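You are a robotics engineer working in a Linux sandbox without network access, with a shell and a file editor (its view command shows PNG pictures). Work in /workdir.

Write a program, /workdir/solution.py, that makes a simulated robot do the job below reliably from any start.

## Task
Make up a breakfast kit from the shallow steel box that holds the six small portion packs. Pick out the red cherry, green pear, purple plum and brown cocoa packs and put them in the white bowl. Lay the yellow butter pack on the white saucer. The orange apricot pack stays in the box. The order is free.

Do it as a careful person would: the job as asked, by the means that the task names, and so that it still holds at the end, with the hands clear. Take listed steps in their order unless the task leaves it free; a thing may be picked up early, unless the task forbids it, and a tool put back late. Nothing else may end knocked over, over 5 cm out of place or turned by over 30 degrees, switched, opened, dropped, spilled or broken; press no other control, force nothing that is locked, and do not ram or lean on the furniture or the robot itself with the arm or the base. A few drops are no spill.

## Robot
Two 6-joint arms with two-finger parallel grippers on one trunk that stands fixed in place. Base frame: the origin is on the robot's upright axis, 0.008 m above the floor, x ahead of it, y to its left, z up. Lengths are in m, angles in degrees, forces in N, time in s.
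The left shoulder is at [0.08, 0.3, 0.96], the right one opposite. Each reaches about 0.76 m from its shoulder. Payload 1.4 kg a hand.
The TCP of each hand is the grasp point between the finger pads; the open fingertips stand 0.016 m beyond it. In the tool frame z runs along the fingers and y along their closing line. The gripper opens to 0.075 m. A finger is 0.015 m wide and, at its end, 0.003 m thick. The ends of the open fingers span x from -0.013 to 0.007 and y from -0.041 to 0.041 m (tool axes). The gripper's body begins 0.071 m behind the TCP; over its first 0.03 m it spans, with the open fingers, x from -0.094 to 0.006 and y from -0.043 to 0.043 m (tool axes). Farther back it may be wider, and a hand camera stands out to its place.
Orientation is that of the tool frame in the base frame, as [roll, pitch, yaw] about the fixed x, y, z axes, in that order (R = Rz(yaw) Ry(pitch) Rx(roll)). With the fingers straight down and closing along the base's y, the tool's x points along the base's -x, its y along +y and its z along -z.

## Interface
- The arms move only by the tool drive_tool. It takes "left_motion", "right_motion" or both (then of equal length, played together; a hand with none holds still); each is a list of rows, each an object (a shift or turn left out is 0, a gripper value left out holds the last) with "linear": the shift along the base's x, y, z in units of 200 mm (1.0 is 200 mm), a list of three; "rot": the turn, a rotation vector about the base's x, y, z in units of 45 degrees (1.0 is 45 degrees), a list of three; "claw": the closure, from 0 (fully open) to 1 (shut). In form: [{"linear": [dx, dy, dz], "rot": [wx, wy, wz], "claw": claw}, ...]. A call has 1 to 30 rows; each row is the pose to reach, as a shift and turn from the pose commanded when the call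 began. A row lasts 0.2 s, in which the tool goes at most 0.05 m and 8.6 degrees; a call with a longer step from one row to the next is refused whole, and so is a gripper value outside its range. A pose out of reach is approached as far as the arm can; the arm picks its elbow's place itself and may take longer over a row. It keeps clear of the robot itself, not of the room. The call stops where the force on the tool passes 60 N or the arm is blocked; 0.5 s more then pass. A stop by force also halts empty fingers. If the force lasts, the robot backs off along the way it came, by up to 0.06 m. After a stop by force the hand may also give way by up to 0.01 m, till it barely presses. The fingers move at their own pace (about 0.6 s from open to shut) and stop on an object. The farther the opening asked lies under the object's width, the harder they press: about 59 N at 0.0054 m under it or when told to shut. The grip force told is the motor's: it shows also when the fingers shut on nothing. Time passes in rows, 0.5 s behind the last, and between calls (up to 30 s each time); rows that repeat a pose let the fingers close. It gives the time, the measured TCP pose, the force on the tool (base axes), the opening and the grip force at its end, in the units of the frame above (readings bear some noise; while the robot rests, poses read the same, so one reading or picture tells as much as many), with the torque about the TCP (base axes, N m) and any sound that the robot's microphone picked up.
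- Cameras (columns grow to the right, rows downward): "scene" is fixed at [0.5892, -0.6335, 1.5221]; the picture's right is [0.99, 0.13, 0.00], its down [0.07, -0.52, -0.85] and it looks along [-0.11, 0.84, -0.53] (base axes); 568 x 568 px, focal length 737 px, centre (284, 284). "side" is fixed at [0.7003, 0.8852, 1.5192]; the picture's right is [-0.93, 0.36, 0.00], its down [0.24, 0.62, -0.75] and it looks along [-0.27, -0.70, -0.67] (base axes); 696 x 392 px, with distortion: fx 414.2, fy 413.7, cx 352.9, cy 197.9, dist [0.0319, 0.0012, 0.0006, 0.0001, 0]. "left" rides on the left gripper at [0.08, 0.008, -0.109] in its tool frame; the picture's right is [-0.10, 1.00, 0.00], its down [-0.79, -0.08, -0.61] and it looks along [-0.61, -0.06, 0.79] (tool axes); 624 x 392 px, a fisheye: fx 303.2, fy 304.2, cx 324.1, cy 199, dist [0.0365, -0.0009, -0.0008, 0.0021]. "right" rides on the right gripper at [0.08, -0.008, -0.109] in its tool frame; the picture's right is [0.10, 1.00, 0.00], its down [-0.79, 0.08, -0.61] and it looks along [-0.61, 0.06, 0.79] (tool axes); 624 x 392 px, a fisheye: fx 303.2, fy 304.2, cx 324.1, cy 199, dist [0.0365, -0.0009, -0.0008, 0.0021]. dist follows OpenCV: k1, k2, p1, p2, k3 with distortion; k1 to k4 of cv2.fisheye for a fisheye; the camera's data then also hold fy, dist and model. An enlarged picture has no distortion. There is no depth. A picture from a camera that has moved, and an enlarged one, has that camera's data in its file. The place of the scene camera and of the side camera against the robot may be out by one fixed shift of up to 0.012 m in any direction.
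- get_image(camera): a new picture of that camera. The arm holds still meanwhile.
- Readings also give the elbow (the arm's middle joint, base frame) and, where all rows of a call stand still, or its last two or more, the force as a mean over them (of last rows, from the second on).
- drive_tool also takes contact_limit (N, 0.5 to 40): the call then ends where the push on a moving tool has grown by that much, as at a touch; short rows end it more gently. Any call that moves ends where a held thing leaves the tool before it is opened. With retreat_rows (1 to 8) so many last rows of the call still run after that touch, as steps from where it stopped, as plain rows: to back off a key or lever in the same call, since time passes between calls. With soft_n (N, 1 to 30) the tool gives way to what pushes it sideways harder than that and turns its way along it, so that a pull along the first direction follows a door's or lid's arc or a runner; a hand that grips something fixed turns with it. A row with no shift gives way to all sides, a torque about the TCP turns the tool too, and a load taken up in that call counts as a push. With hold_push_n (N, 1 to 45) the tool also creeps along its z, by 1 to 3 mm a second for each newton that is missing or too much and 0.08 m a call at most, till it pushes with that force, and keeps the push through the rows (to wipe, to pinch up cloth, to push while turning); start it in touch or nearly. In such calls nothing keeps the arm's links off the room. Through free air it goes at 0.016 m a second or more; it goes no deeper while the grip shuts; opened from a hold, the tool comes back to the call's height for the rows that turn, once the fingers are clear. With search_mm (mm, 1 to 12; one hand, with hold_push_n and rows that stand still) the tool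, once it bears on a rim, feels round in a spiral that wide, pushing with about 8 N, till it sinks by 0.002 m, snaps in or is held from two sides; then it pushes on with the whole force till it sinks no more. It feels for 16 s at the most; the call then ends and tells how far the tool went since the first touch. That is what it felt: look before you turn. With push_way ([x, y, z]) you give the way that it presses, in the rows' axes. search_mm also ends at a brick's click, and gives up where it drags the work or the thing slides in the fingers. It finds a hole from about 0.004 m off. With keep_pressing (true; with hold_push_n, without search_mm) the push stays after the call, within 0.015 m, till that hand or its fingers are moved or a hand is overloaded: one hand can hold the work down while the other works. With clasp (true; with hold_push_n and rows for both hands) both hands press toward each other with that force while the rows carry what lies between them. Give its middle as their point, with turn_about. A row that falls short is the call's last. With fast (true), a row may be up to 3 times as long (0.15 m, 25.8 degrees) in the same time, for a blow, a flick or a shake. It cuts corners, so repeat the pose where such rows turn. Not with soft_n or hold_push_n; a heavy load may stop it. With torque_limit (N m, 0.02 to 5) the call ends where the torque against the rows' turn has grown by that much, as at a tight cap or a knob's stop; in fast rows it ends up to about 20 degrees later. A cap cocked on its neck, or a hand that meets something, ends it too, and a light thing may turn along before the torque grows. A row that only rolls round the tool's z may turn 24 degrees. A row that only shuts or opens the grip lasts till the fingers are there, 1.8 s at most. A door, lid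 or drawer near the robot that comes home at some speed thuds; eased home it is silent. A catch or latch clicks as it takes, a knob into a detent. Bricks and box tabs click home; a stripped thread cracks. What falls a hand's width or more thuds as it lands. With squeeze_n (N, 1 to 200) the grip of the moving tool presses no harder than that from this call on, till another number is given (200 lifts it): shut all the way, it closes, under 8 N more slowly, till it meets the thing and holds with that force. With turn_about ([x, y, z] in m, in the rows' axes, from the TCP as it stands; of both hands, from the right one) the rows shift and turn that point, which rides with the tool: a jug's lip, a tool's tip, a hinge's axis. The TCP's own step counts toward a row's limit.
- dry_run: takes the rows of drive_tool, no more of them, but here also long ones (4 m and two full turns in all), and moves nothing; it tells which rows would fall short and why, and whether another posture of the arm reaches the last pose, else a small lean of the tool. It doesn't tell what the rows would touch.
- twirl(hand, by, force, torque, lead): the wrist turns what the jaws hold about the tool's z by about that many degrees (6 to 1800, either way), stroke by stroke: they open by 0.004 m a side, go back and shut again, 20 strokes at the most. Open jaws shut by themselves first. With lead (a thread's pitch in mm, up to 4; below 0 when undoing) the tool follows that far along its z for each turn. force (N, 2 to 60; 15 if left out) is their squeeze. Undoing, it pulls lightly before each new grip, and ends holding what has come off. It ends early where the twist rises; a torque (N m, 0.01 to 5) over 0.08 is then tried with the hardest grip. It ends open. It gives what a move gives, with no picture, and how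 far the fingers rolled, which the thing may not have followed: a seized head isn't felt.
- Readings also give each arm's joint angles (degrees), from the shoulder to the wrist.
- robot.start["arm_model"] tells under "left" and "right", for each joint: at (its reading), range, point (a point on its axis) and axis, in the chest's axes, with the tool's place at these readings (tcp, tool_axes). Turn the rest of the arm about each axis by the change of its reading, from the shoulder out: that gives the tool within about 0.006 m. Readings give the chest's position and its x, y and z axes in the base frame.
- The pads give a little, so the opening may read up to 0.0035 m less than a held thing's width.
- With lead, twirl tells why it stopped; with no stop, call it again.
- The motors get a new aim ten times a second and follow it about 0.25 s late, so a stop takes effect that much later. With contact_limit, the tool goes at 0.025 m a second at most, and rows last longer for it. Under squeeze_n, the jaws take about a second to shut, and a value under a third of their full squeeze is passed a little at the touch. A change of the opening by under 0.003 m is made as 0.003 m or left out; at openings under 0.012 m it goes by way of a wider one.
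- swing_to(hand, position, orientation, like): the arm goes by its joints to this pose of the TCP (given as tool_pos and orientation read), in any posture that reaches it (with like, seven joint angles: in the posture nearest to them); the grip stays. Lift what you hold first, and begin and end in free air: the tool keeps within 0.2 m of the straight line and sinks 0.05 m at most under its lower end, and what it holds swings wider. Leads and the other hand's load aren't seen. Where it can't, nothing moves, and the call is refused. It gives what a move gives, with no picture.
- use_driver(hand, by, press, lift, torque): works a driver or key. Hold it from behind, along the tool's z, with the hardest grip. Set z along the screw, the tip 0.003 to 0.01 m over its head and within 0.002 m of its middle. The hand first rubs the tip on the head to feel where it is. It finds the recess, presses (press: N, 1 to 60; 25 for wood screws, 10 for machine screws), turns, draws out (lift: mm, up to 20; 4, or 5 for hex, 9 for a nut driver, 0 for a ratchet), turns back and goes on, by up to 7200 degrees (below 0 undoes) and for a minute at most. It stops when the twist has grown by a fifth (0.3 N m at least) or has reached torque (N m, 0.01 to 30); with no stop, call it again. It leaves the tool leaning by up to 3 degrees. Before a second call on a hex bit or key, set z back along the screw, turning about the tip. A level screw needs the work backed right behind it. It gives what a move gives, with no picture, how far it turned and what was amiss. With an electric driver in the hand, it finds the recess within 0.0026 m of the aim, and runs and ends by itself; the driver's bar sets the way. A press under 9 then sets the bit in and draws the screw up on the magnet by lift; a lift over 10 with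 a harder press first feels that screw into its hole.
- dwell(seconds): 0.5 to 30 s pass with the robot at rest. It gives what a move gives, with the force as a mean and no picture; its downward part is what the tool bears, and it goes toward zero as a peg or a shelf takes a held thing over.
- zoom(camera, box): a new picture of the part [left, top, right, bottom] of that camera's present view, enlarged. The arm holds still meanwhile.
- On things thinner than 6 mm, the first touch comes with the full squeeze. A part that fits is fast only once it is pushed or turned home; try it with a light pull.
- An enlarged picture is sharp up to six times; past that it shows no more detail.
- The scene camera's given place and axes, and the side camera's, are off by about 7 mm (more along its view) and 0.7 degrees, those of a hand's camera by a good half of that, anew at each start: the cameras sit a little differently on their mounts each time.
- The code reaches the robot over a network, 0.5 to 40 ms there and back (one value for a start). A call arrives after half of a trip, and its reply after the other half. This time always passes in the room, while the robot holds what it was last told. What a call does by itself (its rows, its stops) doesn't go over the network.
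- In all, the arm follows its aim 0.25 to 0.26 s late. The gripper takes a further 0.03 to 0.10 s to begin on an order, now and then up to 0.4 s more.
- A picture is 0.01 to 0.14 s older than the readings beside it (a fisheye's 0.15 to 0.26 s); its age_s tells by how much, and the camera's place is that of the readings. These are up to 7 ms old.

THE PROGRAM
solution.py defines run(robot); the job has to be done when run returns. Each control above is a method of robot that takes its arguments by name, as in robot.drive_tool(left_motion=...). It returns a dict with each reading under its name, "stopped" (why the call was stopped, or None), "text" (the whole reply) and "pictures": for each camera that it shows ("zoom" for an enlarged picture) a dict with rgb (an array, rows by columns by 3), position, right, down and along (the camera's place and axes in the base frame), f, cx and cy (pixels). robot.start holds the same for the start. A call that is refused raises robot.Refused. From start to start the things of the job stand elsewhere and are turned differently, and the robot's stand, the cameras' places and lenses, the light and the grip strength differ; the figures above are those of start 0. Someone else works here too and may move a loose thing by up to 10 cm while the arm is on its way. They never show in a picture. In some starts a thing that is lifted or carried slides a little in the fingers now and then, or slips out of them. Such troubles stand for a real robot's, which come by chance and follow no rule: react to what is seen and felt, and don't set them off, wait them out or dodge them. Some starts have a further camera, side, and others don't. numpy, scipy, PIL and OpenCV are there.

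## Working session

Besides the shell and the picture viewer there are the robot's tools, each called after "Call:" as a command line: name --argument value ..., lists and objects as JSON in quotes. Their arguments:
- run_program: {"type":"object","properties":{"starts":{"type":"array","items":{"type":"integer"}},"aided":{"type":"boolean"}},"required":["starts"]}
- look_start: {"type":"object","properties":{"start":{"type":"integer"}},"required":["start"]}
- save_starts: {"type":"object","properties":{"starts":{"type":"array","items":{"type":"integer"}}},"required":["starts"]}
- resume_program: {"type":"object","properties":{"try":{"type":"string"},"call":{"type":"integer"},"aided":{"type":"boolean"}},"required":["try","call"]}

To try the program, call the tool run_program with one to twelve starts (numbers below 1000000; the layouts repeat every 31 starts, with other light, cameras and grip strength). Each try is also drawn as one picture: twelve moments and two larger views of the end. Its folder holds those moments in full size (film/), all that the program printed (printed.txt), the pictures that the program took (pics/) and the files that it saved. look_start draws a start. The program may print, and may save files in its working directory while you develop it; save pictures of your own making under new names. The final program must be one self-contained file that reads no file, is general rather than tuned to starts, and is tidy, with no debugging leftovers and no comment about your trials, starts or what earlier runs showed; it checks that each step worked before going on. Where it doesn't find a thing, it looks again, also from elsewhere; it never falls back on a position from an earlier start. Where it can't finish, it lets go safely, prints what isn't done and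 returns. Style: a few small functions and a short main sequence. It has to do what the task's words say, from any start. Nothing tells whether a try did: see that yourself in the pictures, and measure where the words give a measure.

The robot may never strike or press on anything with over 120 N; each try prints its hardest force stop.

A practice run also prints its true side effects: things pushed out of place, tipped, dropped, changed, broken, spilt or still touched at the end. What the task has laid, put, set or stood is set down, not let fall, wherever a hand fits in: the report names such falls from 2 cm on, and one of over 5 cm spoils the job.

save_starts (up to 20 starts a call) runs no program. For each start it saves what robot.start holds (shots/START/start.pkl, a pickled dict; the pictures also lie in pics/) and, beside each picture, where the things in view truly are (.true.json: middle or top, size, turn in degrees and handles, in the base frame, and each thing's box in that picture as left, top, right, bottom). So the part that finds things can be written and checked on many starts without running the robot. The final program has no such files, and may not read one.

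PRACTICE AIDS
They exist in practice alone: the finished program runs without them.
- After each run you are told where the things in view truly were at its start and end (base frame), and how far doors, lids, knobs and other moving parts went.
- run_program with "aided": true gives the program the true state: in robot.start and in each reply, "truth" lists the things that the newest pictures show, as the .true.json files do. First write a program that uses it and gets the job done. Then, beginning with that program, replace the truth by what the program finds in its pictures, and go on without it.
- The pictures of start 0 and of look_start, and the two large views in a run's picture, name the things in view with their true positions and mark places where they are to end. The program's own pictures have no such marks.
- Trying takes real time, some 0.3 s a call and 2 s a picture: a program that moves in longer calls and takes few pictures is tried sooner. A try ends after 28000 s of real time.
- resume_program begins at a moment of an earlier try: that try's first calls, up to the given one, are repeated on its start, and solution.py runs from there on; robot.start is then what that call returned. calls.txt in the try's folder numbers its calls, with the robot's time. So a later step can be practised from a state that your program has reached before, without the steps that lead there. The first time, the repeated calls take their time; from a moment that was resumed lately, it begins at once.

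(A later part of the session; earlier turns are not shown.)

Call:
run_program --starts '[1,26,30,12,7]' --aided true

```text
start 1: the program ran to its end; ended at 193 s after 133 calls; force stops 0; side effects: none; picture: runs/011_start1/film.png
truly, at the start (base frame, m): cherry portion middle [0.578, 0.24, 0.867], turned 176.0 degrees; cereal bowl middle [0.655, 0.403, 0.885], turned 75.0 degrees; pear portion middle [0.573, 0.16, 0.867], turned 176.0 degrees; plum portion middle [0.568, 0.08, 0.867], turned 176.0 degrees; cocoa portion middle [0.648, 0.156, 0.867], turned 176.0 degrees; butter portion middle [0.654, 0.245, 0.867], turned 176.0 degrees; saucer middle [0.574, -0.086, 0.866], turned 80.0 degrees; probe thermometer middle [0.526, -0.395, 0.867], turned -94.0 degrees; probe thermometer switch middle [0.493, -0.501, 0.865], turned to -0.0 degrees (shut 0.0, open 44.0); fruit pan middle [0.613, 0.158, 0.871], turned -94.0 degrees; ice maker switch middle [0.682, -0.267, 0.936], turned to -0.0 degrees (shut 0.0, open 44.0); salad counter top drawer middle [0.634, -0.405, 0.673], slid to 0.0 (shut 0.0, open 0.46); apricot portion middle [0.642, 0.066, 0.867], turned 176.0 degrees; egg middle [0.601, 0.587, 0.879], turned -179.0 degrees; egg middle [0.661, 0.573, 0.88], turned 176.0 degrees; blending pot middle [0.588, -0.672, 0.911], turned 176.0 degrees
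truly, at the end (base frame, m): cherry portion middle [0.66, 0.418, 0.877], turned -173.0 degrees; cereal bowl middle [0.656, 0.405, 0.885], turned 74.0 degrees; pear portion middle [0.662, 0.386, 0.885], turned -173.0 degrees; plum portion middle [0.659, 0.421, 0.892], turned -172.0 degrees; cocoa portion middle [0.664, 0.375, 0.896], turned -165.0 degrees; butter portion middle [0.564, -0.088, 0.872], turned 140.0 degrees; saucer middle [0.574, -0.086, 0.866], turned 80.0 degrees; probe thermometer middle [0.526, -0.395, 0.867], turned -94.0 degrees; probe thermometer switch middle [0.493, -0.501, 0.865], turned to -0.0 degrees (shut 0.0, open 44.0); fruit pan middle [0.619, 0.16, 0.871], turned -95.0 degrees; ice maker switch middle [0.682, -0.267, 0.936], turned to -0.0 degrees (shut 0.0, open 44.0); salad counter top drawer middle [0.634, -0.405, 0.673], slid to 0.0 (shut 0.0, open 0.46); apricot portion middle [0.646, 0.067, 0.867], turned 175.0 degrees; egg middle [0.601, 0.587, 0.879], turned -179.0 degrees; egg middle [0.661, 0.573, 0.88], turned 176.0 degrees; blending pot middle [0.588, -0.672, 0.911], turned 176.0 degrees
truly, parts that move: probe thermometer switch turns from 0 (shut) to 44 (open) degrees: -0 at the start, -0 to -0 on the way, -0 at the end; ice maker switch turns from 0 (shut) to 44 (open) degrees: -0 at the start, -0 to -0 on the way, -0 at the end; salad counter top drawer slides from 0 (shut) to 460 (open) mm: 0 at the start, 0 to 0 on the way, 0 at the end; plate warmer door turns from 0 (shut) to 100 (open) degrees: 0 at the start, 0 to 0 on the way, 0 at the end; plate warmer dial turns from 0 (shut) to 180 (open) degrees: 0 at the start, 0 to 0 on the way, 0 at the end; ice maker lid turns from 0 (shut) to 100 (open) degrees: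 -0 at the start, -0 to -0 on the way, -0 at the end
butter: stopped in row 3 (left hand): the held thing left th 2 ['done']

start 26: the program ran to its end; ended at 187 s after 121 calls; force stops 0; side effects: cherry portion was let fall 3 cm into its place; picture: runs/011_start26/film.png
truly, at the start (base frame, m): cherry portion middle [0.636, 0.389, 0.877], turned 174.0 degrees; cereal bowl middle [0.782, 0.544, 0.894], turned 178.0 degrees; pear portion middle [0.628, 0.309, 0.877], turned 174.0 degrees; plum portion middle [0.619, 0.23, 0.877], turned 174.0 degrees; cocoa portion middle [0.702, 0.302, 0.877], turned 174.0 degrees; butter portion middle [0.712, 0.391, 0.877], turned 174.0 degrees; saucer middle [0.672, 0.08, 0.875], turned -4.0 degrees; probe thermometer middle [0.558, -0.244, 0.876], turned -96.0 degrees; blending pot middle [0.61, -0.523, 0.92], turned 174.0 degrees; salad counter top drawer middle [0.666, -0.258, 0.683], slid to 0.0 (shut 0.0, open 0.46); ice maker switch middle [0.719, -0.122, 0.945], turned to -0.0 degrees (shut 0.0, open 44.0)
truly, at the end (base frame, m): cherry portion middle [0.769, 0.556, 0.887], turned -161.0 degrees; cereal bowl middle [0.764, 0.542, 0.894], turned 172.0 degrees; pear portion middle [0.771, 0.52, 0.893], turned -166.0 degrees; plum portion middle [0.745, 0.549, 0.901], turned -169.0 degrees; cocoa portion middle [0.742, 0.518, 0.91], turned -134.0 degrees; butter portion middle [0.66, 0.078, 0.882], turned 161.0 degrees; saucer middle [0.672, 0.077, 0.875], turned -3.0 degrees; probe thermometer switch middle [0.521, -0.348, 0.874], turned to -0.0 degrees (shut 0.0, open 44.0); probe thermometer middle [0.558, -0.244, 0.876], turned -96.0 degrees; blending pot middle [0.61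, -0.523, 0.92], turned 174.0 degrees; salad counter top drawer middle [0.666, -0.258, 0.683], slid to 0.0 (shut 0.0, open 0.46); ice maker switch middle [0.719, -0.122, 0.945], turned to -0.0 degrees (shut 0.0, open 44.0)
truly, parts that move: salad counter top drawer slides from 0 (shut) to 460 (open) mm: 0 at the start, 0 to 0 on the way, 0 at the end; ice maker switch turns from 0 (shut) to 44 (open) degrees: -0 at the start, -0 to -0 on the way, -0 at the end; plate warmer door turns from 0 (shut) to 100 (open) degrees: 0 at the start, 0 to 0 on the way, 0 at the end; egg boiler switch turns from 0 (shut) to 44 (open) degrees: -0 at the start, -0 to -0 on the way, -0 at the end; plate warmer dial turns from 0 (shut) to 180 (open) degrees: 0 at the start, 0 to 0 on the way, 0 at the end; ice maker lid turns from 0 (shut) to 100 (open) degrees: -0 at the start, -0 to -0 on the way, -0 at the end; probe thermometer switch turns from 0 (shut) to 44 (open) degrees: -0 at the start, -0 to -0 on the way, -0 at the end
 1 ['done']

start 30: the program ran to its end; ended at 237 s after 156 calls; force stops 0; side effects: none; picture: runs/011_start30/film.png
truly, at the start (base frame, m): cherry portion middle [0.617, -0.161, 0.863], turned 142.0 degrees; cereal bowl middle [0.707, -0.024, 0.881], turned -44.0 degrees; pear portion middle [0.568, -0.224, 0.863], turned 142.0 degrees; plum portion middle [0.518, -0.286, 0.863], turned 142.0 degrees; cocoa portion middle [0.627, -0.27, 0.863], turned 142.0 degrees; butter portion middle [0.682, -0.199, 0.863], turned 142.0 degrees; saucer middle [0.473, -0.449, 0.862], turned 120.0 degrees; apricot portion middle [0.571, -0.341, 0.863], turned 142.0 degrees; fruit pan middle [0.599, -0.248, 0.867], turned -128.0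 degrees; ice maker switch middle [0.415, -0.637, 0.932], turned to -0.0 degrees (shut 0.0, open 44.0); plate warmer door middle [0.5, -0.167, 0.49], turned to 0.0 degrees (shut 0.0, open 100.0)
truly, at the end (base frame, m): cherry portion middle [0.698, -0.009, 0.873], turned -151.0 degrees; cereal bowl middle [0.707, -0.024, 0.881], turned -44.0 degrees; pear portion middle [0.715, -0.039, 0.873], turned -151.0 degrees; plum portion middle [0.725, -0.008, 0.887], turned -143.0 degrees; cocoa portion middle [0.719, -0.052, 0.891], turned -159.0 degrees; butter portion middle [0.466, -0.449, 0.868], turned 68.0 degrees; saucer middle [0.473, -0.449, 0.862], turned 120.0 degrees; apricot portion middle [0.571, -0.341, 0.863], turned 142.0 degrees; fruit pan middle [0.599, -0.248, 0.867], turned -128.0 degrees; ice maker switch middle [0.415, -0.637, 0.932], turned to -0.0 degrees (shut 0.0, open 44.0)
truly, parts that move: ice maker switch turns from 0 (shut) to 44 (open) degrees: -0 at the start, -0 to -0 on the way, -0 at the end; plate warmer door turns from 0 (shut) to 100 (open) degrees: 0 at the start, 0 to 0 on the way, 0 at the end; plate warmer dial turns from 0 (shut) to 180 (open) degrees: 0 at the start, 0 to 0 on the way, 0 at the end; ice maker lid turns from 0 (shut) to 100 (open) degrees: -0 at the start, -0 to -0 on the way, -0 at the end; salad counter top drawer slides from 0 (shut) to 460 (open) mm: 0 at the start, 0 to 0 on the way, 0 at the end
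cherry: the fingers didn't get hold of it; butter: the fingers didn't get hold of it 3 ['done']

start 12: the program ran to its end; ended at 179 s after 122 calls; force stops 0; side effects: none; picture: runs/011_start12/film.png
truly, at the start (base frame, m): cherry portion middle [0.564, 0.598, 0.872], turned -177.0 degrees; cereal bowl middle [0.589, 0.763, 0.89], turned 109.0 degrees; pear portion middle [0.568, 0.518, 0.872], turned -177.0 degrees; plum portion middle [0.572, 0.438, 0.872], turned -177.0 degrees; cocoa portion middle [0.643, 0.522, 0.872], turned -177.0 degrees; butter portion middle [0.638, 0.612, 0.872], turned -177.0 degrees; saucer middle [0.59, 0.273, 0.87], turned -74.0 degrees; probe thermometer switch middle [0.564, -0.148, 0.87], turned to -0.0 degrees (shut 0.0, open 44.0); probe thermometer middle [0.584, -0.039, 0.872], turned -87.0 degrees; blending pot middle [0.678, -0.307, 0.916], turned -177.0 degrees; fruit pan middle [0.608, 0.52, 0.876], turned -87.0 degrees; salad counter top drawer middle [0.693, -0.036, 0.678], slid to 0.0 (shut 0.0, open 0.46)
truly, at the end (base frame, m): cherry portion middle [0.566, 0.773, 0.882], turned -129.0 degrees; cereal bowl middle [0.576, 0.764, 0.89], turned 103.0 degrees; pear portion middle [0.59, 0.749, 0.889], turned -130.0 degrees; plum portion middle [0.56, 0.78, 0.896], turned -121.0 degrees; cocoa portion middle [0.602, 0.752, 0.901], turned -118.0 degrees; butter portion middle [0.582, 0.271, 0.876], turned 176.0 degrees; saucer middle [0.59, 0.273, 0.87], turned -74.0 degrees; probe thermometer switch middle [0.564, -0.148, 0.87], turned to -0.0 degrees (shut 0.0, open 44.0); probe thermometer middle [0.584, -0.039, 0.872], turned -87.0 degrees; blending pot middle [0.678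, -0.307, 0.916], turned -177.0 degrees; salad counter top drawer middle [0.693, -0.036, 0.678], slid to 0.0 (shut 0.0, open 0.46); fruit pan middle [0.608, 0.52, 0.876], turned -87.0 degrees
truly, parts that move: probe thermometer switch turns from 0 (shut) to 44 (open) degrees: -0 at the start, -0 to -0 on the way, -0 at the end; salad counter top drawer slides from 0 (shut) to 460 (open) mm: 0 at the start, 0 to 0 on the way, 0 at the end; ice maker switch turns from 0 (shut) to 44 (open) degrees: -0 at the start, -0 to -0 on the way, -0 at the end; plate warmer dial turns from 0 (shut) to 180 (open) degrees: 0 at the start, 0 to 0 on the way, 0 at the end; plate warmer door turns from 0 (shut) to 100 (open) degrees: 0 at the start, 0 to 0 on the way, 0 at the end; ice maker lid turns from 0 (shut) to 100 (open) degrees: -0 at the start, -0 to -0 on the way, -0 at the end
 1 ['done']

start 7: the program ran to its end; ended at 169 s after 120 calls; force stops 0; side effects: none; picture: runs/011_start7/film.png
truly, at the start (base frame, m): cherry portion middle [0.575, 0.296, 0.869], turned 179.0 degrees; cereal bowl middle [0.588, 0.45, 0.888], turned -166.0 degrees; pear portion middle [0.573, 0.216, 0.869], turned 179.0 degrees; plum portion middle [0.571, 0.136, 0.869], turned 179.0 degrees; cocoa portion middle [0.648, 0.214, 0.869], turned 179.0 degrees; butter portion middle [0.65, 0.304, 0.869], turned 179.0 degrees; saucer middle [0.696, -0.026, 0.868], turned -1.0 degrees; probe thermometer middle [0.548, -0.341, 0.869], turned -91.0 degrees; fruit pan middle [0.613, 0.215, 0.873], turned -91.0 degrees; apricot portion middle [0.646, 0.124, 0.869], turned 179.0 degrees; ice maker switch middle [0.699, -0.207, 0.939], turned to -0.0 degrees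 (shut 0.0, open 44.0); salad counter top drawer middle [0.657, -0.346, 0.676], slid to 0.0 (shut 0.0, open 0.46); blending pot middle [0.622, -0.615, 0.914], turned 179.0 degrees; egg middle [0.584, 0.644, 0.881], turned -177.0 degrees; plate warmer door middle [0.485, 0.221, 0.496], turned to 0.0 degrees (shut 0.0, open 100.0); egg middle [0.644, 0.632, 0.882], turned 178.0 degrees
truly, at the end (base frame, m): cherry portion middle [0.583, 0.466, 0.879], turned -158.0 degrees; cereal bowl middle [0.587, 0.45, 0.888], turned -166.0 degrees; pear portion middle [0.593, 0.433, 0.879], turned -159.0 degrees; plum portion middle [0.586, 0.475, 0.893], turned 175.0 degrees; cocoa portion middle [0.587, 0.433, 0.893], turned 180.0 degrees; butter portion middle [0.682, -0.021, 0.874], turned 152.0 degrees; saucer middle [0.698, -0.026, 0.868], turned -1.0 degrees; probe thermometer middle [0.548, -0.341, 0.869], turned -91.0 degrees; fruit pan middle [0.613, 0.215, 0.873], turned -91.0 degrees; ice maker switch middle [0.699, -0.207, 0.939], turned to -0.0 degrees (shut 0.0, open 44.0); apricot portion middle [0.646, 0.124, 0.869], turned 179.0 degrees; salad counter top drawer middle [0.657, -0.346, 0.676], slid to 0.0 (shut 0.0, open 0.46); blending pot middle [0.622, -0.615, 0.914], turned 179.0 degrees; egg middle [0.584, 0.644, 0.881], turned -177.0 degrees; egg middle [0.644, 0.632, 0.882], turned 178.0 degrees
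truly, parts that move: ice maker switch turns from 0 (shut) to 44 (open) degrees: -0 at the start, -0 to -0 on the way, -0 at the end; salad counter top drawer slides from 0 (shut) to 460 (open) mm: 0 at the start, 0 to 0 on the way, 0 at the end; plate warmer door turns from 0 (shut) to 100 (open) degrees: 0 at the start, 0 to 0 on the way, 0 at the end; plate warmer dial turns from 0 (shut) to 180 (open) degrees: 0 at the start, 0 to 0 on the way, 0 at the end; ice maker lid turns from 0 (shut) to 100 (open) degrees: -0 at the start, -0 to -0 on the way, -0 at the end; probe thermometer switch turns from 0 (shut) to 44 (open) degrees: -0 at the start, -0 to -0 on the way, -0 at the end
 1 ['done']
```

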